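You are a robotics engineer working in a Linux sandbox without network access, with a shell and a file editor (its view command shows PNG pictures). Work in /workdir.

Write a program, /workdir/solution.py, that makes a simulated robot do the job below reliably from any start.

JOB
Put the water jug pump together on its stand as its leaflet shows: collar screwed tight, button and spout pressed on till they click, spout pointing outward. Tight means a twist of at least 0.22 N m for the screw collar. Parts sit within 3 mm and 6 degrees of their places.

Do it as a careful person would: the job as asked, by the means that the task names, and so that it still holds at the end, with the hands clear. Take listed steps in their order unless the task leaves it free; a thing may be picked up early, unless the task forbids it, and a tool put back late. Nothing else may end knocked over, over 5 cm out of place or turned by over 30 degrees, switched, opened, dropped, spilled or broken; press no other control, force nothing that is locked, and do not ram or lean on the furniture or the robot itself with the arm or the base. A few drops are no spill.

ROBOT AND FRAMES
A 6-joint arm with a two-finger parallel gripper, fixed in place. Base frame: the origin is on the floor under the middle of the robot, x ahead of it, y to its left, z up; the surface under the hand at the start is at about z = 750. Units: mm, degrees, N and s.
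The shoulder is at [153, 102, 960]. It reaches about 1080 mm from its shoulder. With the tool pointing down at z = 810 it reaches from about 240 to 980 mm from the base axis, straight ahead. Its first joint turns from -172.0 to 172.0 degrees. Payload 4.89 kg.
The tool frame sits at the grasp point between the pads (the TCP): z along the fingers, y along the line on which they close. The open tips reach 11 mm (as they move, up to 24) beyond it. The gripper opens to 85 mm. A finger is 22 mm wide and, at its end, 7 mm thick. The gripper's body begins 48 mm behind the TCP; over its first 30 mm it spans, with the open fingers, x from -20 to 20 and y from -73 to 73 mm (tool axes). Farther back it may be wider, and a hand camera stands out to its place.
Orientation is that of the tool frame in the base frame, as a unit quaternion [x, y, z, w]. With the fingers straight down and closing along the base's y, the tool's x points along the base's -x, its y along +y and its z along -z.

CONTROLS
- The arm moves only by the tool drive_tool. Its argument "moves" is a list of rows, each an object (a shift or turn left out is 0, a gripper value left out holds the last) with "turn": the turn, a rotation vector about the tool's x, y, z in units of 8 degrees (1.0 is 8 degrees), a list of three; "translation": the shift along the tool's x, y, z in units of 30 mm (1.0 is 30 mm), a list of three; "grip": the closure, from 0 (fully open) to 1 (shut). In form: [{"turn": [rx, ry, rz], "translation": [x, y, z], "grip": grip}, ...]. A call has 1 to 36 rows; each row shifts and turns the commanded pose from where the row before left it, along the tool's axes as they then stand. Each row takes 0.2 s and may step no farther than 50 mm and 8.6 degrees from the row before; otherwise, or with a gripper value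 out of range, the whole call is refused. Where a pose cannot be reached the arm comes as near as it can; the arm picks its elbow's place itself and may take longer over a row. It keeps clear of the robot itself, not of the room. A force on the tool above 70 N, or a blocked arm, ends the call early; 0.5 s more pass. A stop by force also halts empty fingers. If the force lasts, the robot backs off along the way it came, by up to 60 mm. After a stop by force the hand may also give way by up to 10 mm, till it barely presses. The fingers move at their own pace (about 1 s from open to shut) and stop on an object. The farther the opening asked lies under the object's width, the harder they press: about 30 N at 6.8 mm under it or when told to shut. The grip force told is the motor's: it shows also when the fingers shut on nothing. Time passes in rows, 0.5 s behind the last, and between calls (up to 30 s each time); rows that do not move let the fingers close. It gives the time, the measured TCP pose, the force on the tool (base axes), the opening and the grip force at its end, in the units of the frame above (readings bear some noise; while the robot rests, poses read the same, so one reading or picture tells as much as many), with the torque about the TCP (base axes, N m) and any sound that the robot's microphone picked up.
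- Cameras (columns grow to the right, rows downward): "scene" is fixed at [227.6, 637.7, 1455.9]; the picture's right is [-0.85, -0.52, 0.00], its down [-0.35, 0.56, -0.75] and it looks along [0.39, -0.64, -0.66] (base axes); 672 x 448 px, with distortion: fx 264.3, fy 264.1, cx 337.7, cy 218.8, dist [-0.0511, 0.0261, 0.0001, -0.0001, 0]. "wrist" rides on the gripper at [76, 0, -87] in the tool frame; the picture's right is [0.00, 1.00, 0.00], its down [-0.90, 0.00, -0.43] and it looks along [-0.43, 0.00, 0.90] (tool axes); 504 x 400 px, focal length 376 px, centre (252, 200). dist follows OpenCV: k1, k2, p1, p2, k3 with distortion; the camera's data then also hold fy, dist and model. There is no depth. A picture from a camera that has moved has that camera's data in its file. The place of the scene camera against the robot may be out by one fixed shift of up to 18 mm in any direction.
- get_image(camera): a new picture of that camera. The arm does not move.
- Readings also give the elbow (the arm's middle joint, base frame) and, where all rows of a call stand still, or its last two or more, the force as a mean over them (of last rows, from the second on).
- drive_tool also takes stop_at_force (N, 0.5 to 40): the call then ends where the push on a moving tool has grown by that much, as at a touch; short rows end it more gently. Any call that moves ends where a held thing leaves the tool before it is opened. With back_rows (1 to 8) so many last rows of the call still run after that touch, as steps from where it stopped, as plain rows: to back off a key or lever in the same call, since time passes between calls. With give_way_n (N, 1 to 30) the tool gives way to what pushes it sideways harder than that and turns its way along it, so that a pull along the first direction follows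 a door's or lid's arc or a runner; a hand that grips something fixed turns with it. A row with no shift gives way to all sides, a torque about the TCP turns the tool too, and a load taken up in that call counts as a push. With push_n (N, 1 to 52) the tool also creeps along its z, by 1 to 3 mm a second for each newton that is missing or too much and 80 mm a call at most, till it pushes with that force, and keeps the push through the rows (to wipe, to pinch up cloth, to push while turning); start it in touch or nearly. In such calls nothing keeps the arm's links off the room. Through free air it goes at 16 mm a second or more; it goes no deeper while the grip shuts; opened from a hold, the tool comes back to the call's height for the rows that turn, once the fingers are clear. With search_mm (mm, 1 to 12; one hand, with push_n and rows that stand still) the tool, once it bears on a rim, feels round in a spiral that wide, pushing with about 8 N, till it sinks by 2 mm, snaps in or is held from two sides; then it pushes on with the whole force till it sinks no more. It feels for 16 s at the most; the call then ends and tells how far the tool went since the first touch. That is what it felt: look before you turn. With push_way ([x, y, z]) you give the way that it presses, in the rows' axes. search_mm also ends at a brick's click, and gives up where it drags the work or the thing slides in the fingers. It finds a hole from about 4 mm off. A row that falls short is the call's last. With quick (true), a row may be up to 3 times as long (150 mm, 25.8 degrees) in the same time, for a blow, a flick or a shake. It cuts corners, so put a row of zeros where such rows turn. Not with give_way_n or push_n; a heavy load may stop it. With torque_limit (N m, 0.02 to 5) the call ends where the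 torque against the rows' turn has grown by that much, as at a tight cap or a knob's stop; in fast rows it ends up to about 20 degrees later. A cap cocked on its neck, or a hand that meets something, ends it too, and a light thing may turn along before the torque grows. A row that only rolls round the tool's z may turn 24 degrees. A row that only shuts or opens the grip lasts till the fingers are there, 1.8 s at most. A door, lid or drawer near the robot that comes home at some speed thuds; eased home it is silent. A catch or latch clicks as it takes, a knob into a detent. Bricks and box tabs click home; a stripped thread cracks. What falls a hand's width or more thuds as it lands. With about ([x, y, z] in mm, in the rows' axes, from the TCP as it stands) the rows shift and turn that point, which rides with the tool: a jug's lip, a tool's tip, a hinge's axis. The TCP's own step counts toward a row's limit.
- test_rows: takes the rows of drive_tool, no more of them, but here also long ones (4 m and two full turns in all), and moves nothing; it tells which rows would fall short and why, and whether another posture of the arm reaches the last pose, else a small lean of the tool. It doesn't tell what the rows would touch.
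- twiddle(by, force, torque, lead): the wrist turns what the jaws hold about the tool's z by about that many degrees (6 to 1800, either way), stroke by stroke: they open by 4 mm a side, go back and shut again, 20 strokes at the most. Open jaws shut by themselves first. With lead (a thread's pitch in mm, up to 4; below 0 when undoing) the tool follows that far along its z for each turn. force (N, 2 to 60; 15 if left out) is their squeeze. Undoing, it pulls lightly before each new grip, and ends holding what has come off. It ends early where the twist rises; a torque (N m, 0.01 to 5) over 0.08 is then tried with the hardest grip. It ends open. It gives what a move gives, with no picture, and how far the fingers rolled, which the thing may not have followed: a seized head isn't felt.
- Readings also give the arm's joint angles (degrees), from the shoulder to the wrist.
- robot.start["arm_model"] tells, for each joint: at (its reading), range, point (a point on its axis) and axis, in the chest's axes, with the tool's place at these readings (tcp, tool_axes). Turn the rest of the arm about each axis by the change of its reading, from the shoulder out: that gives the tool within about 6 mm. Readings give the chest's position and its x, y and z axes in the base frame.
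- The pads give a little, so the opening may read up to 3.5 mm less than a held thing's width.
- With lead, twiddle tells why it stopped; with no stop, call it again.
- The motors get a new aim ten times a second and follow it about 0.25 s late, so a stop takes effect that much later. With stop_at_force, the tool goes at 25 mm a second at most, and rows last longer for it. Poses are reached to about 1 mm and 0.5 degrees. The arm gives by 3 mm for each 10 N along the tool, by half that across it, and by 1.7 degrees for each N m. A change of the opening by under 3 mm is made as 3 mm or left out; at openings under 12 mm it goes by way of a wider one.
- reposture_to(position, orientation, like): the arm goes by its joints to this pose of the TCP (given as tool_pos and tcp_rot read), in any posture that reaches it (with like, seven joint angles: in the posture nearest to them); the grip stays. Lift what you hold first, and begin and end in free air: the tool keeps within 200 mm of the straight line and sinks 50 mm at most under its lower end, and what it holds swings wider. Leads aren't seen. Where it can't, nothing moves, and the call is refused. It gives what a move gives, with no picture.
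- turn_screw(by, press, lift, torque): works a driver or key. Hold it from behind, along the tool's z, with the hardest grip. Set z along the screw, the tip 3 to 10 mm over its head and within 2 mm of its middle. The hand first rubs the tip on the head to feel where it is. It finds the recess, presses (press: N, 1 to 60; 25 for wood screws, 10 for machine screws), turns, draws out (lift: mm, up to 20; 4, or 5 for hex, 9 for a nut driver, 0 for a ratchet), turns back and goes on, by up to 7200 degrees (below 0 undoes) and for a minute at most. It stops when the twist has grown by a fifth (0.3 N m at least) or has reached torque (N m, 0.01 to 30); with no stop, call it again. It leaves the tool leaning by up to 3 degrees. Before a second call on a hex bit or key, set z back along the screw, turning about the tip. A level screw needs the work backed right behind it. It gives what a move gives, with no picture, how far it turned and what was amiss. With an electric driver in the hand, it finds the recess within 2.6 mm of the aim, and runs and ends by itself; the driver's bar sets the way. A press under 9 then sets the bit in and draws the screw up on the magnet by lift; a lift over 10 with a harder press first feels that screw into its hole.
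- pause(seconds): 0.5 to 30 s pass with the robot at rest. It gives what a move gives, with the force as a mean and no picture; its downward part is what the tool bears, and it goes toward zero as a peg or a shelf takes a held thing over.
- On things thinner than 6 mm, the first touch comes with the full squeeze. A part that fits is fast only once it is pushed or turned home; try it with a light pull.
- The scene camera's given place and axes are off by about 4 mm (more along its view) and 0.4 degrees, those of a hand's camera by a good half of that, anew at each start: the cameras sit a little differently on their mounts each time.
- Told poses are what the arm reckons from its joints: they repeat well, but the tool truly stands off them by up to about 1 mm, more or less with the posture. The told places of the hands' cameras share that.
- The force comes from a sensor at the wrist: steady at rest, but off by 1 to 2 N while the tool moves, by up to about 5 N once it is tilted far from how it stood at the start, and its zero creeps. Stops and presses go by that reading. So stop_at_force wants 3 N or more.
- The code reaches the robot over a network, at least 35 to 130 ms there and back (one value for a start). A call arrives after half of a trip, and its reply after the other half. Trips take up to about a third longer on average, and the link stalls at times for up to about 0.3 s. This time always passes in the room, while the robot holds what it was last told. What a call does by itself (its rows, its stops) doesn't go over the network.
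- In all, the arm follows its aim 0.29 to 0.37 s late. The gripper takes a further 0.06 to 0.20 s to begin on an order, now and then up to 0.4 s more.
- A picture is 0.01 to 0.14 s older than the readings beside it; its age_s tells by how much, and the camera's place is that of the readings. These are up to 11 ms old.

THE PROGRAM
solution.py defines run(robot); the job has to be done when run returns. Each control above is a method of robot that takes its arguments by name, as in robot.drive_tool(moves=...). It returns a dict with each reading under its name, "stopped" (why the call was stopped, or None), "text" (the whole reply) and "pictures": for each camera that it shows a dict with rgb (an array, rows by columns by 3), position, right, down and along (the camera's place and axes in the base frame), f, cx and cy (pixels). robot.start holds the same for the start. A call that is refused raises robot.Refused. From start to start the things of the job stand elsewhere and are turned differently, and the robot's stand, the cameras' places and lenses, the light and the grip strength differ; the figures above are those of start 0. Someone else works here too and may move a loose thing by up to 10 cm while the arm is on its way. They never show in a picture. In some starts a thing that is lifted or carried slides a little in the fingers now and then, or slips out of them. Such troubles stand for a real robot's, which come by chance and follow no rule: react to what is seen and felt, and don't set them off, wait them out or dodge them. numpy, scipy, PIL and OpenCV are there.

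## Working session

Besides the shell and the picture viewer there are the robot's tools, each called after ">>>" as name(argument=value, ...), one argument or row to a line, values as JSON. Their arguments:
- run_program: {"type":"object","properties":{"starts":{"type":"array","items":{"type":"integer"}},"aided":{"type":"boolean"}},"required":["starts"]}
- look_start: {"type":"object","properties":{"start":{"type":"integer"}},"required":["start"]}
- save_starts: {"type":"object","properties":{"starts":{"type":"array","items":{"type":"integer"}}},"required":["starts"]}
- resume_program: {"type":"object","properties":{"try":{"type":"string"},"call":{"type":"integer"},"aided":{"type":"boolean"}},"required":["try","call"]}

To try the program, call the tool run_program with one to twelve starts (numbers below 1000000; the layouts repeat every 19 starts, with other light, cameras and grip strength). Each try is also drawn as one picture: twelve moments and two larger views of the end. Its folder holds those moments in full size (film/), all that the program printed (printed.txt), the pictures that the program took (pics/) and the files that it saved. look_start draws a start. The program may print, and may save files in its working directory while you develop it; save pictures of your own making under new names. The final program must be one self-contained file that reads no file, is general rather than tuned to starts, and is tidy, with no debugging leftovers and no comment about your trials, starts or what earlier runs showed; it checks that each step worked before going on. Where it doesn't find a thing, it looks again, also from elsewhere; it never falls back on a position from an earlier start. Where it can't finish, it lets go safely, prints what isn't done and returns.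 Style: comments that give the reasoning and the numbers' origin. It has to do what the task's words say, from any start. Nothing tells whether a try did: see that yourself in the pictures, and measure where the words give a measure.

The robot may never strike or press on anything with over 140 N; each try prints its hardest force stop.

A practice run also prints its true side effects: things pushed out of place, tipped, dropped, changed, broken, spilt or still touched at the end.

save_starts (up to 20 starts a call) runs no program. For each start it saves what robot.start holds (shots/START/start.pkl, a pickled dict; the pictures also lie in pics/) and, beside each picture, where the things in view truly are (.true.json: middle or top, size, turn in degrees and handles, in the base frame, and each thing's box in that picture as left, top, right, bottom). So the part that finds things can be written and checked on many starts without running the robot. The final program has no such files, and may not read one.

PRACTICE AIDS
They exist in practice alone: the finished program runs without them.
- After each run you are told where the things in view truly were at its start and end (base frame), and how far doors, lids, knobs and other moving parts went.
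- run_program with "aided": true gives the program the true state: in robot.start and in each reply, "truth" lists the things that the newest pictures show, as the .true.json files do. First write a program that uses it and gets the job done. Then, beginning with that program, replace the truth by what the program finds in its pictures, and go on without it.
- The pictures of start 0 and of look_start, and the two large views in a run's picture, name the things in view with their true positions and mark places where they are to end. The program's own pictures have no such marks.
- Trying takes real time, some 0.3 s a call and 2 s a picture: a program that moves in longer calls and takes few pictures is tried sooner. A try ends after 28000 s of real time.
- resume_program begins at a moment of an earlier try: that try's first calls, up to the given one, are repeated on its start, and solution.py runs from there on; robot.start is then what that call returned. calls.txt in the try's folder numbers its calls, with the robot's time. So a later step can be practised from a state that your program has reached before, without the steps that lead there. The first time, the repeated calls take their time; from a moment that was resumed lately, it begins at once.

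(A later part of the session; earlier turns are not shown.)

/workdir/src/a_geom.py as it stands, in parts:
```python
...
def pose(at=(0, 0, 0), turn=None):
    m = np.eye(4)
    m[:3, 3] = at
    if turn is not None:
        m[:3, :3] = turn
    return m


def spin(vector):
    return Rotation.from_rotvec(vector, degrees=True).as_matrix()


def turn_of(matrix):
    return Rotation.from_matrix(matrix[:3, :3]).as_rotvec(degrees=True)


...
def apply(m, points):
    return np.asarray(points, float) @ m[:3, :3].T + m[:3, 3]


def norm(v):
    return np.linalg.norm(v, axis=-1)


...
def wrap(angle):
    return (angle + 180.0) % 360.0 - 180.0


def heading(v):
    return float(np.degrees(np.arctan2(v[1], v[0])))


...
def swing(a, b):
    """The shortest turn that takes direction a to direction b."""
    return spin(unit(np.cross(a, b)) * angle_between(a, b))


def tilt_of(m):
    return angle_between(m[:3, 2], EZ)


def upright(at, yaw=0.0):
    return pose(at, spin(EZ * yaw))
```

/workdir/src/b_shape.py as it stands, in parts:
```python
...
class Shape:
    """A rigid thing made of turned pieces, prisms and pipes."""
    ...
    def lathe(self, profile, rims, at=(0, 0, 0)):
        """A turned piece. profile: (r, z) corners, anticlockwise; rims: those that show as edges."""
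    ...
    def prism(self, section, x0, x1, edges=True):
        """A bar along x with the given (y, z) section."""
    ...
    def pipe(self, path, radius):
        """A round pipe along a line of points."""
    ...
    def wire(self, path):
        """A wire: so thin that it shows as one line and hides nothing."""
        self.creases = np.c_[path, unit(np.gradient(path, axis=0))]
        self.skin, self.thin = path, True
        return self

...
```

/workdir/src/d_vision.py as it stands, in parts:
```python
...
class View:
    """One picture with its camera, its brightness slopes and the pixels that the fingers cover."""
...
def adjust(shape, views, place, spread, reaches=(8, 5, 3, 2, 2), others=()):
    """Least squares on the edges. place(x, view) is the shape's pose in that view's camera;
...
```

>>> run_program(
  starts=[1],
)

```text
start 1: the program ran to its end; ended at 67 s after 54 calls; force stops 0; side effects: none; picture: runs/008_start1/film.png
truly, at the start (base frame, mm): pump stand middle [686.0, 79.0, 790.0], turned -98.0 degrees; neck bung middle [527.0, 85.0, 758.0], turned 107.0 degrees; pump body middle [650.0, 383.0, 786.0], turned 101.0 degrees; riser tube middle [555.0, 217.0, 784.0], turned 100.0 degrees; valve ring middle [497.0, 236.0, 757.0], turned 24.0 degrees; pump spring middle [895.0, 406.0, 782.0], turned 128.0 degrees; pump bellows middle [483.0, -38.0, 782.0], turned 11.0 degrees; screw collar middle [651.0, -294.0, 764.0], turned 93.0 degrees; press button middle [891.0, -312.0, 759.0], turned -65.0 degrees; pump spout middle [712.0, -207.0, 808.0], turned -93.0 degrees; pump parts board middle [665.0, 315.0, 770.0], turned -90.0 degrees; pump leaflet middle [893.0, 68.0, 883.0], turned -90.0 degrees
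truly, at the end (base frame, mm): pump stand middle [686.0, 79.0, 790.0], turned -98.0 degrees; neck bung middle [462.0, 159.0, 758.0], turned 106.0 degrees; pump body middle [650.0, 383.0, 786.0], turned 101.0 degrees; riser tube middle [555.0, 217.0, 784.0], turned 100.0 degrees; valve ring middle [497.0, 236.0, 757.0], turned 24.0 degrees; pump spring middle [895.0, 406.0, 782.0], turned 128.0 degrees; pump bellows middle [483.0, -38.0, 782.0], turned 11.0 degrees; screw collar middle [651.0, -294.0, 764.0], turned 93.0 degrees; press button middle [891.0, -312.0, 759.0], turned -65.0 degrees; pump spout middle [712.0, -207.0, 808.0], turned -93.0 degrees; spout board middle [659.0, -170.0, 764.0], turned -93.0 degrees; pump leaflet middle [893.0, 68.0, 883.0], turned -90.0 degrees; pump parts board middle [665.0, 315.0, 770.0], turned -90.0 degrees
allow a turn about the tool's z of: [180.0, -170.0]
chest position: [0.1, -0.1, 960.1]
chest axes: [[1.0, 0.0, 0.0], [0.0, 1.0, 0.0], [0.0, 0.0, 1.0]]
{'stopped': None, 'text': 'would fall short: row 4 (row 4: joint 3 at its end (1 is at the shoulder); short by 118.0 mm and 0.0 degrees; no clear posture reaches the last pose from here)', 'would fall short': 'row 4 (row 4: joint 3 at its end (1 is at the shoulder); short by 118.0 mm and 0.0 degrees; no clear posture reaches the last pose from here)', 'pictures': {}}
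{'stopped': None, 'text': 'every row is in reach', 'every row is in reach': '', 'pictures': {}}
{'stopped': None, 'text': "would fall short: row 2 (row 2: the arm would meet the robot's body; short by 68.0 mm and 26.0 degrees; no clear posture reaches the last pose from here; it does with the tool turned by [-6.0, 11.0, -9.0] degrees about the base axes)", 'would fall short': "row 2 (row 2: the arm would meet the robot's body; short by 68.0 mm and 26.0 degrees; no clear posture reaches the last pose from here; it does with the tool turned by [-6.0, 11.0, -9.0] degrees about the base axes)", 'pictures': {}}
stopped stopped in row 8: the force on the tool changed by as much as was asked; the commanded pose now lies on the row's line, as far along as the tool got
clock: 45.8
tool_pos: [639.8, 10.1, 798.5]
tcp_rot: [-0.001, 1.0, 0.0, 0.0]
wrist_force: [0.1, 0.6, 0.4]
ft_torque: [-0.09, 0.02, 0.01]
finger_gap: 0.0
gripper_force: 24.4
joint angles: [-12.3, 28.6, 0.0, 109.7, 138.3, 90.0, -12.4]
elbow: [260.1, -36.9, 1333.0]
joints allow a turn about the tool's z of: [180.0, -160.0]
chest position: [0.1, -0.1, 960.1]
chest axes: [[1.0, 0.0, 0.0], [0.0, 1.0, 0.0], [0.0, 0.0, 1.0]]
stopped in row 8: the force on the tool changed by as much as was asked; the commanded pose now lies on the row's line, as far along as the tool got
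stopped stopped in row 9: the force on the tool changed by as much as was asked; the commanded pose now lies on the row's line, as far along as the tool got
(array([639.7,  10.3, 798.8]), [-0.4, 0.3, 0.7], 22.0)
stopped stopped in row 14: the force on the tool changed by as much as was asked; the commanded pose now lies on the row's line, as far along as the tool got
(array([640.2,  10.4, 795.5]), [-0.2, 0.0, 1.0], 50.8)
stopped stopped in row 24: the force on the tool changed by as much as was asked; the commanded pose now lies on the row's line, as far along as the tool got
(array([640.1,  10.1, 785.8]), [-0.2, -0.2, 1.3], 85.1)
```

```bash
cd /workdir; cat $(ls -d runs/* | tail -1)/printed.txt | head -50
```

```text
go [-0.5  0.1 -0.1] [0.0, 1.0, 0.003, 0.0] [0.2, 0.6, 0.2] 2.0
pause [-0.4  0.3  0. ] [0.0, 1.0, 0.0, 0.0] [-0.1, 0.6, 0.0] 3.6
zero [-0.4  0.3  0. ] [0.0, 1.0, 0.0, 0.0] [0.0, 0.6, -0.1] 4.4
again [ 0.8 -0.1  0.3] [0.0, 1.0, 0.0, 0.0] [-0.1, 0.2, -0.2] 5.2
again [-0.3  0.5  0.2] [0.0, 1.0, 0.0, 0.0] [-0.2, 0.4, -0.2] 6.1
again [-0.8 -0.5  0.2] [0.0, 1.0, 0.0, 0.0] [0.1, 0.3, -0.2] 6.9
down5 [0.6 0.1 0. ] [0.0, 1.0, 0.0, 0.0] [0.0, 0.1, 0.2] 7.7
down5 [-0.2  0.5 -0.1] [0.0, 1.0, 0.0, 0.0] [0.0, 0.3, 0.1] 8.6
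down5 [ 0.5 -0.8 -0.3] [0.0, 1.0, 0.0, 0.0] [0.1, 0.4, 0.2] 9.4
slow [-0.6  0.2  0.7] [0.0, 1.0, 0.0, 0.0] [0.0, 0.2, 0.5] 11.6
guard [ 0.1  0.2 -0.4] [0.0, 1.0, 0.0, 0.0] [-0.2, 0.2, 0.4] 12.9
go [-0.3 -0.6 -0.1] [0.0, 1.0, 0.0, 0.0] [-0.1, 0.5, -0.4] 15.9
pause [-0.3 -0.6 -0.1] [0.0, 1.0, 0.0, 0.0] [-0.1, 0.2, -0.1] 17.5
zero [ 0.2  0.3 -0.2] [0.0, 1.0, 0.0, 0.0] [-0.3, 0.0, 0.1] 19.2
again [ 0.2  0.3 -0.3] [0.0, 1.0, 0.0, 0.0] [-0.4, 0.1, -0.1] 20.0
again [-0.1 -0.7 -0.1] [0.0, 1.0, 0.0, 0.0] [-0.1, 0.3, -0.1] 20.8
again [ 0.1  0.2 -0.2] [0.0, 1.0, 0.0, 0.0] [-0.2, 0.1, 0.1] 21.7
down5 [0.1 0.4 0.5] [0.0, 1.0, 0.0, 0.0] [0.2, 0.1, 0.8] 22.5
down5 [-0.1 -0.7  0.4] [0.0, 1.0, 0.0, 0.0] [-0.1, 0.2, 0.4] 23.3
down5 [0.1 0.6 0. ] [0.0, 1.0, 0.0, 0.0] [-0.3, 0.1, 0.5] 24.2
slow [-0.5 -0.5 -0.5] [0.0, 1.0, 0.0, 0.0] [-0.2, 0.2, 0.7] 26.4
guard [ 0.   0.3 -0.1] [0.0, 1.0, 0.0, 0.0] [-0.4, 0.2, 0.4] 27.6
go [-0.6 -0.5 -0.7] [0.0, 1.0, 0.002, 0.002] [0.1, 0.5, -0.2] 29.2
pause [-0.1 -0.1 -0.5] [0.0, 1.0, 0.0, 0.0] [0.2, 0.5, 0.1] 30.8
zero [-0.1 -0.1 -0.5] [0.0, 1.0, 0.0, 0.0] [0.3, 0.2, 0.0] 31.6
again [-0.3 -0.2  0.7] [0.0, 1.0, 0.0, 0.0] [0.3, 0.1, 0.0] 32.5
again [ 0.9 -0.5 -0.5] [0.0, 1.0, 0.0, 0.0] [-0.1, 0.3, 0.4] 33.3
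again [-0.3 -0.2  0.5] [0.0, 1.0, 0.0, 0.0] [-0.1, 0.3, -0.1] 34.1
down5 [ 0.2  1.  -0.1] [0.0, 1.0, 0.0, 0.0] [0.2, 0.4, 0.6] 35.0
down5 [ 0.  -0.1  0.5] [0.0, 1.0, 0.0, 0.0] [0.3, 0.2, 1.1] 35.8
down5 [-0.1 -0.2 -0.3] [0.0, 1.0, 0.0, 0.0] [0.0, 0.5, 0.1] 36.6
slow [-0.2 -0.4  0.3] [0.0, 1.0, 0.0, 0.0] [0.2, -0.1, 0.4] 38.9
guard [ 0.  -0.2  0.1] [0.0, 1.0, 0.0, 0.0] [0.2, 0.3, 0.7] 40.1
clock: 40.1
tool_pos: [450.0, 99.8, 825.1]
tcp_rot: [0.0, 1.0, 0.0, 0.0]
wrist_force: [0.2, 0.3, 0.7]
ft_torque: [-0.04, 0.02, 0.02]
finger_gap: 85.1
gripper_force: 0.1
joint angles: [-5.1, 6.3, 0.0, 137.2, 143.5, 90.0, -5.1]
elbow: [106.9, 3.0, 1382.1]
joints allow a turn about the tool's z of: [180.0, -170.0]
chest position: [0.1, -0.1, 960.1]
chest axes: [[1.0, 0.0, 0.0], [0.0, 1.0, 0.0], [0.0, 0.0, 1.0]]
{'stopped': None, 'text': 'would fall short: row 4 (row 4: joint 3 at its end (1 is at the shoulder); short by 118.0 mm and 0.0 degrees; no clear posture reaches the last pose from here)', 'would fall short': 'row 4 (row 4: joint 3 at its end (1 is at the shoulder); short by 118.0 mm and 0.0 degrees; no clear posture reaches the last pose from here)', 'pictures': {}}
{'stopped': None, 'text': 'every row is in reach', 'every row is in reach': '', 'pictures': {}}
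{'stopped': None, 'text': "would fall short: row 2 (row 2: the arm would meet the robot's body; short by 68.0 mm and 26.0 degrees; no clear posture reaches the last pose from here; it does with the tool turned by [-6.0, 11.0, -9.0] degrees about the base axes)", 'would fall short': "row 2 (row 2: the arm would meet the robot's body; short by 68.0 mm and 26.0 degrees; no clear posture reaches the last pose from here; it does with the tool turned by [-6.0, 11.0, -9.0] degrees about the base axes)", 'pictures': {}}
stopped stopped in row 8: the force on the tool changed by as much as was asked; the commanded pose now lies on the row's line, as far along as the tool got
clock: 45.8
```

```bash
cd /workdir; cat > src/c_parts.py <<'E'

# ---------------------------------------------------------------------------
# The things of the job. Sizes were measured in close pictures, to about 0.2 mm.
# Each part's z runs up its axis from its foot; x points to the pump's outlet.
# ---------------------------------------------------------------------------
def bar(half_width, z0, z1):
    return [(-half_width, z0), (half_width, z0), (half_width, z1), (-half_width, z1)]


def coil():
    """Nine right-hand turns, of which the first and the last lie nearly flat."""
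    turns = np.arange(0, 9, 1 / 32)
    z = np.interp(turns, [0, 0.5, 1, 1.5, 7.5, 8, 8.5, 9], [0.7, 0.8, 2.2, 6.2, 58.3, 62.7, 64, 64.3])
    return np.c_[13.7 * np.cos(2 * np.pi * turns), 13.7 * np.sin(2 * np.pi * turns), z]


PRONG = [(19.1, 24), (19.1, 80), (10.8, 80), (7.85, 75.4), (7.85, 58)]
FOLDS = 13.1 + 8.1 * np.arange(5)

STAND = (Shape()
         .lathe([(20.5, 24), (27.7, 24), (27.7, 62.4), (26, 65.2), (21.2, 65.2), (20.5, 62)],
                [(26, 65.2), (21.2, 65.2), (27.7, 62.4), (27.7, 24)])
         .prism(PRONG + [(-y, z) for y, z in PRONG[::-1]], 36.3, 48.5)
         .prism(bar(75, 0, 23.2), -79.8, 110.2))
BUNG = Shape().lathe([(8.8, 0), (18.3, 0), (19.8, 7.9), (26.8, 7.9), (26.8, 16), (8.8, 16)],
                     [(26.8, 16), (8.8, 16), (26.8, 7.9), (18.3, 0), (8.8, 0)])
BODY = (Shape()
        .lathe([(28.7, 0), (32.2, 0), (32.2, 29.4), (30.3, 34.9), (24.7, 34.9), (24.7, 45), (25.2, 46), (25.2, 57),
                (22.8, 57), (22.8, 34), (8, 34), (6.5, 32), (6.5, 28), (28.7, 28)],
               [(25.2, 57), (22.8, 57), (32.2, 0), (28.7, 0), (30.3, 34.9), (24.7, 34.9), (6.5, 32)])
        .lathe([(0, 17.7), (9.4, 17.7), (9.4, 40.8), (6.6, 40.8), (6.6, 22), (0, 22)],
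               [(9.4, 40.8), (6.6, 40.8), (9.4, 17.7)], at=(64.8, 0, 0))
        .prism(bar(6.7, 18.4, 25.8), 32, 56))
RISER = Shape().lathe([(0, 0), (5.2, 0), (6, 3), (6, 45.6), (11.1, 45.6), (11.1, 48.6), (6, 48.6), (6, 66), (5, 68), (0, 68)],
                      [(3.6, 68), (11.1, 48.6), (11.1, 45.6), (5.2, 0)])
RING = Shape().lathe([(6.35, 0), (11, 0), (11, 14), (6.35, 14)], [(11, 14), (6.35, 14), (11, 0), (6.35, 0)])
SPRING = Shape().wire(coil())
BELLOWS = Shape().lathe([(18.9, 0), (19.3, 0), (21.3, 2), (21.3, 6), (24.6, 6), (24.6, 9), (17.6, 9)]
                        + [corner for z in FOLDS for corner in ((20.6, z), (17.6, z + 4))]
                        + [(17.6, 51), (18.9, 51), (18.9, 53.8), (4.9, 53.8), (4.9, 62.5), (4, 64), (0, 64),
                           (0, 49), (15.5, 49), (15.5, 3)],
                        [(19.1, 0), (24.6, 6), (24.6, 9), (18.9, 51), (18.9, 53.8), (3.8, 64)] + [(20.6, z) for z in FOLDS])
COLLAR = Shape().lathe([(26, 0), (28.8, 0), (28.8, 20), (21.1, 20), (21.1, 18), (26, 18)],
                       [(28.8, 20), (21.1, 20), (28.8, 0), (26, 0)])
BUTTON = Shape().lathe([(0, 0), (24.6, 0), (24.6, 14.8), (23, 16.3), (12, 18.3), (0, 19)], [(24.6, 0), (24.5, 14.8)])
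SPOUT = (Shape()
         .lathe([(0, 0), (5, 0), (6, 2), (6, 15), (9.2, 15), (9.2, 34.6), (0, 34.6)], [(9.2, 15), (9.2, 34.6), (5, 0)])
         .pipe([(x, 0, z) for x, z in ((0, 34.6), (0, 63.8), (1, 69.5), (4, 74.4), (8.5, 78), (14, 79.7), (50.5, 84.3),
                                       (55.8, 84), (60.6, 82), (64.5, 78.4), (66.9, 73.8), (71.1, 60.4))], 5.25))

E
cat > src/e_arm.py <<'E'

# ---------------------------------------------------------------------------
# The arm.
# ---------------------------------------------------------------------------
DOWN = np.diag([-1.0, 1.0, -1.0])  # fingers down, camera towards the robot
FULL_GAP = 85.3


def tip_reach(gap):
    """How far the tips reach beyond the TCP: they swing on 55 mm links, 24 mm out when shut, 11 when open."""
    return 24.2 - 55 + np.sqrt(55 ** 2 - (gap / 2 - 7) ** 2)


def between(a, b, share):
    return pose(a[:3, 3] + share * (b[:3, 3] - a[:3, 3]), a[:3, :3] @ spin(share * turn_of(inv(a) @ b)))


class Arm:
    def __init__(self, robot):
        self.robot, self.reply = robot, robot.start
        self.aim = self.tcp  # rows count from the commanded pose, so it is tracked here

    @property
    def tcp(self):
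        return pose(self.reply["tool_pos"], Rotation.from_quat(self.reply["tcp_rot"]).as_matrix())

    @property
    def gap(self):
        return self.reply["finger_gap"]

    @property
    def force(self):
        return np.array(self.reply["wrist_force"])

    def rows(self, path, step, turn=8.0):
        rows, last = [], self.aim
        for goal in path:
            start = last
            count = int(max(norm(goal[:3, 3] - start[:3, 3]) / step, norm(turn_of(inv(start) @ goal)) / turn)) + 1
            for i in range(count):
                now = between(start, goal, (i + 1) / count)
                change = inv(last) @ now
                rows.append({"translation": (change[:3, 3] / 30).tolist(), "turn": (turn_of(change) / 8).tolist()})
                last = now
        return rows

    def drive(self, rows, **options):
        self.reply = self.robot.drive_tool(moves=rows, **options)
        for row in rows:
            self.aim = self.aim @ pose(np.multiply(row.get("translation", [0, 0, 0]), 30),
                                       spin(np.multiply(row.get("turn", [0, 0, 0]), 8)))
        off = inv(self.aim) @ self.tcp
        if self.reply["stopped"] or norm(off[:3, 3]) > 2.5 or norm(turn_of(off)) > 1:
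            self.aim = self.tcp
        return not self.reply["stopped"]

    def move(self, *path, step=45.0, turn=8.0, **options):
        rows = self.rows(path, step, turn)
        return all(self.drive(rows[i:i + 36], **options) for i in range(0, len(rows), 36))

    def open_to(self, gap):
        self.drive([{"grip": float(np.clip(1 - gap / FULL_GAP, 0, 1))}])

E
cat > dev/proto.py <<'E'
import pickle
np.set_printoptions(precision=2,suppress=True,linewidth=160)
MOUNT=pose((77.05,-0.15,-86.25),np.array([[0,1,0],[-0.9024,0,-0.4309],[-0.4309,0,0.9024]]).T)
class P:
    def __init__(s,robot):
        s.r=robot; s.a=Arm(robot); s.cal=np.eye(4); s.log=[]
        s.truth={t['name']:t for t in robot.start.get('truth',[])}
    def look(s,tag=''):
        r=s.r.get_image(camera='wrist'); v=View(r['pictures']['wrist']); v.camera=v.told@s.cal
        s.truth.update({t['name']:t for t in r.get('truth',[])})
        s.log.append((tag,r['pictures']['wrist'],s.a.gap,s.cal)); return v
    def tool(s,at,yaw=0): return pose(at,spin(EZ*yaw)@DOWN)
    def say(s,tag): r=s.a.reply; print(tag,s.a.tcp[:3,3],'F',r['wrist_force'],'T',r['ft_torque'],'gap',r['finger_gap'],r['gripper_force'],r['stopped'],[l for l in r['text'].split('\n') if not any(l.startswith(k) for k in ('clock','tool_pos','tcp_rot','wrist_f','ft_t','finger','gripper','joint','elbow','chest','stopped'))])
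    def up(s,z=960): T=s.a.aim.copy(); T[2,3]=z; s.a.move(T)
    def calibrate(s):
        t=s.truth['pump stand']; T=upright((*t['centre'][:2],750),t['yaw'])@pose((-15.2,0,0))
        V=[]
        s.a.move(s.tool(T[:3,3]+[0,0,220]))
        for h,y in ((220,0),(125,0),(125,80),(125,-80)):
            s.a.move(s.tool(T[:3,3]+[0,0,h],y)); V.append(s.look('cal'))
        x,sh=adjust(STAND,V,lambda x,v: inv(v.told@pose(x[4:7],spin(x[7:])))@T@upright(x[:3],x[3]),[3,3,.3,3,2,2,2,.3,.3,.3])
        s.cal=pose(x[4:7],spin(x[7:])); s.stand=T@upright(x[:3],x[3]); print('cal',x,sh,s.stand[:3,3])
    def locate(s,name,shape,h,off=(0,0,0),yaws=(0,)):
        t=s.truth[name]; c=np.array(t['centre'],float)
        s.a.move(s.tool((c[0],c[1],960)))
        s.look(); t=s.truth[name]; c=np.array(t['centre'],float)
        V=[]
        for y in (50,0):
            s.a.move(s.tool(c+[0,0,h/2+60],y)); V.append(s.look(name))
        T,sh=max((fit(shape,V,upright(c,t['yaw']+y)@pose(np.array(off)-[0,0,h/2]),spread=(2,2,1,1,1,10),reaches=(5,3,2,2)) for y in yaws),key=lambda r:r[1])
        print(name,T[:3,3],tilt_of(T),sh); return T
    def pick(s,T,ztip,width,yaw=0,x=0,open_=None,squeeze=8):
        G=s.tool(apply(T,[x,0,ztip])+[0,0,tip_reach(width)],yaw)
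        s.a.open_to(open_ or min(85,width+16))
        s.a.move(pose((0,0,50))@G); s.a.move(G,stop_at_force=5); s.say('at')
        s.a.open_to(width-squeeze); s.say('grip')
        held=inv(s.a.tcp)@T
        s.a.move(pose((0,0,30))@G,step=10); s.up(1000); s.say('lifted')
        return held
    def inhand(s,shape,held,tag):
        v=s.look(tag); tool=v.told@inv(MOUNT)
        T,sh=fit(shape,[v],tool@held,spread=(1,.5,1,1,3,2),reaches=(5,3,2,2))
        d=inv(held)@inv(tool)@T; print('inhand',d[:3,3],turn_of(d),sh)
        return inv(tool)@T
    def seat(s,held,z,above,yaw=0,x=0,force=6,keyed=False,over=4):
        goal=s.stand@pose((x,0,z))
        if not keyed:
            G=s.tool((0,0,0),yaw); R=swing((G@held)[:3,2],EZ)@(G@held)[:3,:3]; goal=pose(goal[:3,3],R)
        G=goal@inv(held)
        H=pose((0,0,above))@G; U=H.copy(); U[2,3]=max(1000,H[2,3])
        s.a.move(U,H); s.look('above')
        s.a.move(pose((0,0,-over))@G,step=3,stop_at_force=force); s.say('seat')
        print('part z',(s.a.tcp@held)[2,3]-s.stand[2,3],'xy',(inv(s.stand)@s.a.tcp@held)[:2,3]); s.look('seated')
    def press(s,n,rows=6,**k):
        s.a.drive([{}]*rows,push_n=n,**k); s.say('push%d'%n); s.a.aim=s.a.tcp
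    def release(s,by,name):
        s.a.open_to(s.a.gap+by); s.say('open'); s.a.move(pose((0,0,50))@s.a.aim,step=10); s.a.open_to(85); s.look('after'); print('TRUE',s.truth[name]); s.up(1000)
E
cat > dev/p2.py <<'E'
def run(robot):
    s=P(robot)
    try: job(s)
    finally: pickle.dump(s.log,open('log.pkl','wb'))
def job(s):
    a=s.a; s.calibrate(); s.up(); sy=heading(s.stand[:3,0])
    T=s.locate('neck bung',BUNG,16); h=s.pick(T,8.5,53.5); h=s.inhand(BUNG,h,'bung held')
    s.seat(h,57.3,25,yaw=sy+180); s.press(15); print((a.tcp@h)[2,3]-750); s.release(8,'neck bung')
    T=s.locate('pump body',BODY,57,(-21,0,0)); h=s.pick(T,37,50,yaw=wrap(heading(T[:3,0])+180)); h=s.inhand(BODY,h,'body held')
    s.seat(h,40,45,keyed=True); s.press(15); print((a.tcp@h)[2,3]-750); s.release(8,'pump body')
    zb=s.truth['pump body']['foot_top_z'][0]-750
    T=s.locate('riser tube',RISER,68); h=s.pick(T,52,12); h=s.inhand(RISER,h,'riser held')
    s.seat(h,zb+34-45.6,75); s.press(10); print((a.tcp@h)[2,3]-750); s.release(5,'riser tube')
    T=s.locate('valve ring',RING,14); h=s.pick(T,7,22); h=s.inhand(RING,h,'ring held')
    s.seat(h,zb+37,35,over=0); s.release(4,'valve ring')
    T=s.locate('pump spring',SPRING,65); h=s.pick(T,40,29); h=s.inhand(SPRING,h,'spring held')
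    s.seat(h,zb+34,35); s.release(8,'pump spring')
    T=s.locate('pump bellows',BELLOWS,64); h=s.pick(T,30,41); h=s.inhand(BELLOWS,h,'bellows held')
    s.seat(h,zb+51,60); s.release(8,'pump bellows')
E
cat src/[a-e]_*.py dev/proto.py dev/p2.py > solution.py
```

```text
(no output)
```

>>> run_program(
  starts=[14],
  aided=true,
)

```text
start 14: the program ran to its end; ended at 216 s after 145 calls; force stops 0; side effects: none; picture: runs/009_start14/film.png
truly, at the start (base frame, mm): pump stand middle [652.0, 84.0, 790.0], turned -96.0 degrees; neck bung middle [683.0, 525.0, 758.0], turned 90.0 degrees; pump body middle [568.0, 265.0, 786.0], turned 96.0 degrees; riser tube middle [438.0, 277.0, 784.0], turned 75.0 degrees; valve ring middle [780.0, 328.0, 757.0], turned 76.0 degrees; pump spring middle [497.0, 161.0, 782.0], turned -57.0 degrees; pump bellows middle [531.0, -226.0, 790.0], turned -80.0 degrees; screw collar middle [419.0, -186.0, 760.0], turned 152.0 degrees; press button middle [458.0, -87.0, 759.0], turned -167.0 degrees; pump spout middle [670.0, -199.0, 808.0], turned -90.0 degrees; pump parts board middle [615.0, 315.0, 770.0], turned -90.0 degrees
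truly, at the end (base frame, mm): pump stand middle [652.0, 84.0, 790.0], turned -96.0 degrees; neck bung middle [603.0, 549.0, 758.0], turned 89.0 degrees; pump body middle [780.0, 305.0, 778.0], turned -93.0 degrees; riser tube middle [781.0, 325.0, 784.0], turned 81.0 degrees; pump bellows middle [652.0, 98.0, 844.0], turned -71.0 degrees; screw collar middle [419.0, -186.0, 760.0], turned 152.0 degrees; press button middle [458.0, -87.0, 759.0], turned -167.0 degrees; pump spout middle [670.0, -199.0, 808.0], turned -90.0 degrees; pump leaflet middle [888.0, 85.0, 883.0], turned -94.0 degrees; pump parts board middle [615.0, 315.0, 770.0], turned -90.0 degrees; spout board middle [615.0, -165.0, 764.0], turned -90.0 degrees
t []
grip [784.7 327.9 833. ] F [0.1, -0.2, 0.1] T [0.02, 0.01, -0.01] gap 12.8 0.1 None ['mean force: [-0.25, -0.49, 1.79]']
lifted [782.8 329.9 983.9] F [-0.1, -0.3, 0.0] T [0.03, -0.01, -0.03] gap 12.8 0.1 None []
inhand [-1.14 -0.25  0.41] [ 0.15  1.19 -0.01] 0.11550699136346904
seat [658.3  98.  904.1] F [-0.2, -0.6, 0.5] T [0.08, -0.02, 0.0] gap 12.8 0.0 None []
part z 71.50113392621199 xy [-0.04 -0.95]
open [658.3  98.  904.1] F [-0.3, -0.6, 0.8] T [0.08, -0.03, 0.02] gap 16.8 0.1 None ['mean force: [-0.24, -0.53, 0.65]']
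TRUE {'name': 'valve ring', 'centre': [782.0, 324.0, 757.0], 'size': [22.0, 22.0, 14.0], 'yaw': 111.0, 'tilt': 0, 'foot_top_z': [750.0, 764.0]}
pump spring [496.92 161.34 750.49] 0.49843321147743486 0.6074287332703262
at [496.4 162.3 815.7] F [0.1, -0.6, 0.7] T [0.07, 0.04, -0.01] gap 45.2 0.0 None []
grip [496.4 162.3 815.8] F [0.3, -0.5, 0.6] T [0.06, 0.05, -0.01] gap 29.6 32.4 None ['mean force: [0.2, -0.49, 0.56]']
lifted [ 496.8  161.4 1001.9] F [0.2, -0.4, -0.1] T [0.04, 0.05, -0.02] gap 29.6 31.8 None []
inhand [ 0.21  0.25 -0.28] [-0.43 -0.85 -0.02] 0.588629708430939
seat [652.2  99.1 880. ] F [-0.1, -0.3, 0.4] T [0.03, -0.01, 0.01] gap 29.6 32.3 None []
part z 64.5212043746393 xy [-0.97 -1.59]
open [652.2  99.1 880. ] F [0.2, 0.0, 0.4] T [-0.01, 0.03, 0.01] gap 37.6 0.0 None ['mean force: [-0.04, 0.0, 0.18]']
TRUE {'name': 'pump spring', 'centre': [653.0, 102.0, 807.0], 'size': [30.0, 30.0, 65.0], 'yaw': -55.0, 'tilt': 0, 'foot_top_z': [775.0, 840.0]}
pump bellows [ 530.43 -227.21  757.69] 0.3689040151279783 0.5808102220652835
at [ 530.8 -227.3  809.6] F [-0.1, -0.3, 0.5] T [0.04, 0.01, -0.01] gap 56.8 0.0 None []
grip [ 530.8 -227.3  809.7] F [-0.3, -0.6, 0.4] T [0.07, -0.03, -0.02] gap 39.6 19.6 None ['mean force: [-0.03, -0.45, 0.55]']
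lifted [ 530.5 -226.9  999.4] F [0.0, 0.4, 0.0] T [-0.06, 0.02, -0.02] gap 39.6 19.9 None []
inhand [ 0.16 -0.27  0.55] [-0.22  0.25  0.06] 0.6235502977618065
seat [655.1  97.3 891.7] F [0.3, 0.0, 1.6] T [0.04, 0.01, -0.02] gap 39.6 19.6 stopped in row 22: the force on the tool changed by as much as was asked; the commanded pose now lies on the row's line, as far along as the tool got []
part z 90.36362959413111 xy [0.59 0.83]
open [655.   97.3 891.7] F [0.0, -0.3, 0.5] T [0.04, 0.02, -0.02] gap 48.0 0.0 None ['mean force: [-0.03, -0.35, 0.65]']
TRUE {'name': 'pump bellows', 'centre': [652.0, 98.0, 844.0], 'size': [49.0, 49.0, 64.0], 'yaw': -71.0, 'tilt': 6, 'foot_top_z': [809.0, 880.0]}
```

```bash
cd /workdir; cat $(ls -d runs/* | tail -1)/printed.txt | cut -c1-260
```

```text
cal [ 1.17  0.79 -0.13 -0.49  0.76  3.37 -4.84  0.    0.07 -0.04] 0.7534641508901574 [654.25  97.87 749.87]
neck bung [684.22 524.73 749.66] 0.5081338932674843 0.4734800940054847
at [684.4 524.3 779.2] F [-0.1, -0.4, 0.8] T [0.05, -0.02, 0.01] gap 69.2 0.1 None []
grip [684.4 524.3 779.2] F [-0.4, -0.2, 0.5] T [0.02, -0.05, 0.0] gap 45.2 0.1 None ['mean force: [-0.23, -0.21, 0.61]']
lifted [ 684.5  524.7 1001.1] F [-0.3, -0.2, 0.2] T [0.03, -0.03, -0.01] gap 45.2 0.0 None []
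inhand [-0.42 -0.09  0.04] [ 0.07  0.   -0.  ] 0.1526952520877533
seat [653.9  97.5 837.1] F [-0.7, -0.3, 1.6] T [0.04, -0.02, 0.01] gap 45.2 0.0 stopped in row 10: the force on the tool changed by as much as was asked; the commanded pose now lies on the row's line, as far along as the tool got []
part z 57.726935216593006 xy [ 0.66 -0.14]
push15 [654.3  97.4 836.9] F [-2.5, -0.1, 14.4] T [0.05, 0.25, -0.01] gap 46.0 2.4 None ['mean force: [-2.17, -0.17, 12.82]']
57.398038835201874
open [654.3  97.4 837. ] F [-0.3, -0.2, 0.5] T [0.02, -0.04, 0.0] gap 54.5 0.0 None ['mean force: [-0.15, -0.16, 0.68]']
TRUE {'name': 'neck bung', 'centre': [603.0, 549.0, 758.0], 'size': [53.0, 53.0, 16.0], 'yaw': 89.0, 'tilt': 0, 'foot_top_z': [750.0, 766.0]}
pump body [571.13 242.55 757.59] 0.31577498938524723 0.7613997809730773
at [571.6 242.3 815.5] F [-0.6, 0.0, 0.4] T [-0.01, -0.07, -0.01] gap 66.4 0.1 None []
grip [571.6 242.3 815.5] F [-0.2, -0.4, 0.7] T [0.05, -0.04, 0.01] gap 50.0 25.7 None ['mean force: [-0.45, -0.28, 0.73]']
lifted [ 570.6  243.  1000.1] F [-0.2, -0.3, -0.1] T [0.02, -0.03, -0.01] gap 50.0 25.2 None []
inhand [ 0.12 -0.55  0.6 ] [0.09 0.07 0.41] 0.7403725875758131
seat [654.8  98.7 846.1] F [-0.7, 1.3, 5.1] T [0.0, 0.11, -0.01] gap 50.0 25.3 None []
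part z 38.93081974361837 xy [-0.17  0.68]
push15 [655.2 100.  844.3] F [-2.9, 4.6, 13.7] T [0.14, 0.14, 0.02] gap 50.0 25.9 None ['mean force: [-2.61, 4.06, 11.64]']
36.99904941085401
open [655.1 100.  844.4] F [0.1, -0.3, 0.7] T [0.07, 0.01, 0.0] gap 58.0 0.0 None ['mean force: [-0.01, -0.38, 0.77]']
TRUE {'name': 'pump body', 'centre': [652.0, 79.0, 817.0], 'size': [106.0, 64.0, 57.0], 'yaw': -96.0, 'tilt': 5, 'foot_top_z': [784.0, 850.0]}
riser tube [438.54 275.92 750.47] 0.10028716733854123 0.639938521579515
at [439.6 276.2 825.6] F [-0.1, -0.6, 0.4] T [0.08, -0.01, 0.01] gap 27.6 0.1 None []
grip [439.4 276.1 825.6] F [-0.1, -0.7, 1.0] T [0.09, 0.0, 0.0] gap 12.0 25.2 None ['mean force: [-0.21, -0.61, 0.91]']
lifted [438.6 276.5 999. ] F [-0.3, -0.6, -0.2] T [0.08, -0.04, -0.01] gap 12.0 25.2 None []
inhand [0.24 0.02 0.3 ] [-0.02 -0.27 -0.  ] 0.49783997763580046
seat [656.   98.5 852.4] F [0.1, -0.3, 1.1] T [0.09, 0.0, 0.0] gap 12.0 25.0 stopped in row 26: the force on the tool changed by as much as was asked; the commanded pose now lies on the row's line, as far along as the tool got []
part z 27.699017683798047 xy [-0.51  1.02]
push10 [656.   98.6 852.3] F [-3.3, 2.3, 10.3] T [0.02, 0.08, -0.05] gap 12.0 24.9 None ['mean force: [-2.6, 2.11, 9.14]']
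27.471943072401473
open [655.9  98.8 852.4] F [-0.1, 0.5, 1.3] T [0.09, -0.02, 0.01] gap 15.9 0.1 None ['mean force: [-0.04, 0.25, 1.33]']
TRUE {'name': 'riser tube', 'centre': [656.0, 99.0, 858.0], 'size': [22.0, 22.0, 68.0], 'yaw': 76.0, 'tilt': 3, 'foot_top_z': [823.0, 892.0]}
valve ring [779.24 327.61 749.91] 0.12018209428232093 0.10404438199881125
at [784.2 327.9 834.8] F [-1.2, -1.6, 4.4] T [0.07, 0.14, 0.0] gap 33.5 0.1 stopped in row 1: the force on the tool changed by as much as was asked; the commanded pose now lies on the row's line, as far along as the tool got []
grip [784.7 327.9 833. ] F [0.1, -0.2, 0.1] T [0.02, 0.01, -0.01] gap 12.8 0.1 None ['mean force: [-0.25, -0.49, 1.79]']
lifted [782.8 329.9 983.9] F [-0.1, -0.3, 0.0] T [0.03, -0.01, -0.03] gap 12.8 0.1 None []
inhand [-1.14 -0.25  0.41] [ 0.15  1.19 -0.01] 0.11550699136346904
seat [658.3  98.  904.1] F [-0.2, -0.6, 0.5] T [0.08, -0.02, 0.0] gap 12.8 0.0 None []
part z 71.50113392621199 xy [-0.04 -0.95]
open [658.3  98.  904.1] F [-0.3, -0.6, 0.8] T [0.08, -0.03, 0.02] gap 16.8 0.1 None ['mean force: [-0.24, -0.53, 0.65]']
TRUE {'name': 'valve ring', 'centre': [782.0, 324.0, 757.0], 'size': [22.0, 22.0, 14.0], 'yaw': 111.0, 'tilt': 0, 'foot_top_z': [750.0, 764.0]}
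pump spring [496.92 161.34 750.49] 0.49843321147743486 0.6074287332703262
at [496.4 162.3 815.7] F [0.1, -0.6, 0.7] T [0.07, 0.04, -0.01] gap 45.2 0.0 None []
grip [496.4 162.3 815.8] F [0.3, -0.5, 0.6] T [0.06, 0.05, -0.01] gap 29.6 32.4 None ['mean force: [0.2, -0.49, 0.56]']
lifted [ 496.8  161.4 1001.9] F [0.2, -0.4, -0.1] T [0.04, 0.05, -0.02] gap 29.6 31.8 None []
inhand [ 0.21  0.25 -0.28] [-0.43 -0.85 -0.02] 0.588629708430939
seat [652.2  99.1 880. ] F [-0.1, -0.3, 0.4] T [0.03, -0.01, 0.01] gap 29.6 32.3 None []
part z 64.5212043746393 xy [-0.97 -1.59]
open [652.2  99.1 880. ] F [0.2, 0.0, 0.4] T [-0.01, 0.03, 0.01] gap 37.6 0.0 None ['mean force: [-0.04, 0.0, 0.18]']
TRUE {'name': 'pump spring', 'centre': [653.0, 102.0, 807.0], 'size': [30.0, 30.0, 65.0], 'yaw': -55.0, 'tilt': 0, 'foot_top_z': [775.0, 840.0]}
pump bellows [ 530.43 -227.21  757.69] 0.3689040151279783 0.5808102220652835
at [ 530.8 -227.3  809.6] F [-0.1, -0.3, 0.5] T [0.04, 0.01, -0.01] gap 56.8 0.0 None []
grip [ 530.8 -227.3  809.7] F [-0.3, -0.6, 0.4] T [0.07, -0.03, -0.02] gap 39.6 19.6 None ['mean force: [-0.03, -0.45, 0.55]']
lifted [ 530.5 -226.9  999.4] F [0.0, 0.4, 0.0] T [-0.06, 0.02, -0.02] gap 39.6 19.9 None []
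inhand [ 0.16 -0.27  0.55] [-0.22  0.25  0.06] 0.6235502977618065
seat [655.1  97.3 891.7] F [0.3, 0.0, 1.6] T [0.04, 0.01, -0.02] gap 39.6 19.6 stopped in row 22: the force on the tool changed by as much as was asked; the commanded pose now lies on the row's line, as far along as the tool got []
part z 90.36362959413111 xy [0.59 0.83]
open [655.   97.3 891.7] F [0.0, -0.3, 0.5] T [0.04, 0.02, -0.02] gap 48.0 0.0 None ['mean force: [-0.03, -0.35, 0.65]']
TRUE {'name': 'pump bellows', 'centre': [652.0, 98.0, 844.0], 'size': [49.0, 49.0, 64.0], 'yaw': -71.0, 'tilt': 6, 'foot_top_z': [809.0, 880.0]}
```

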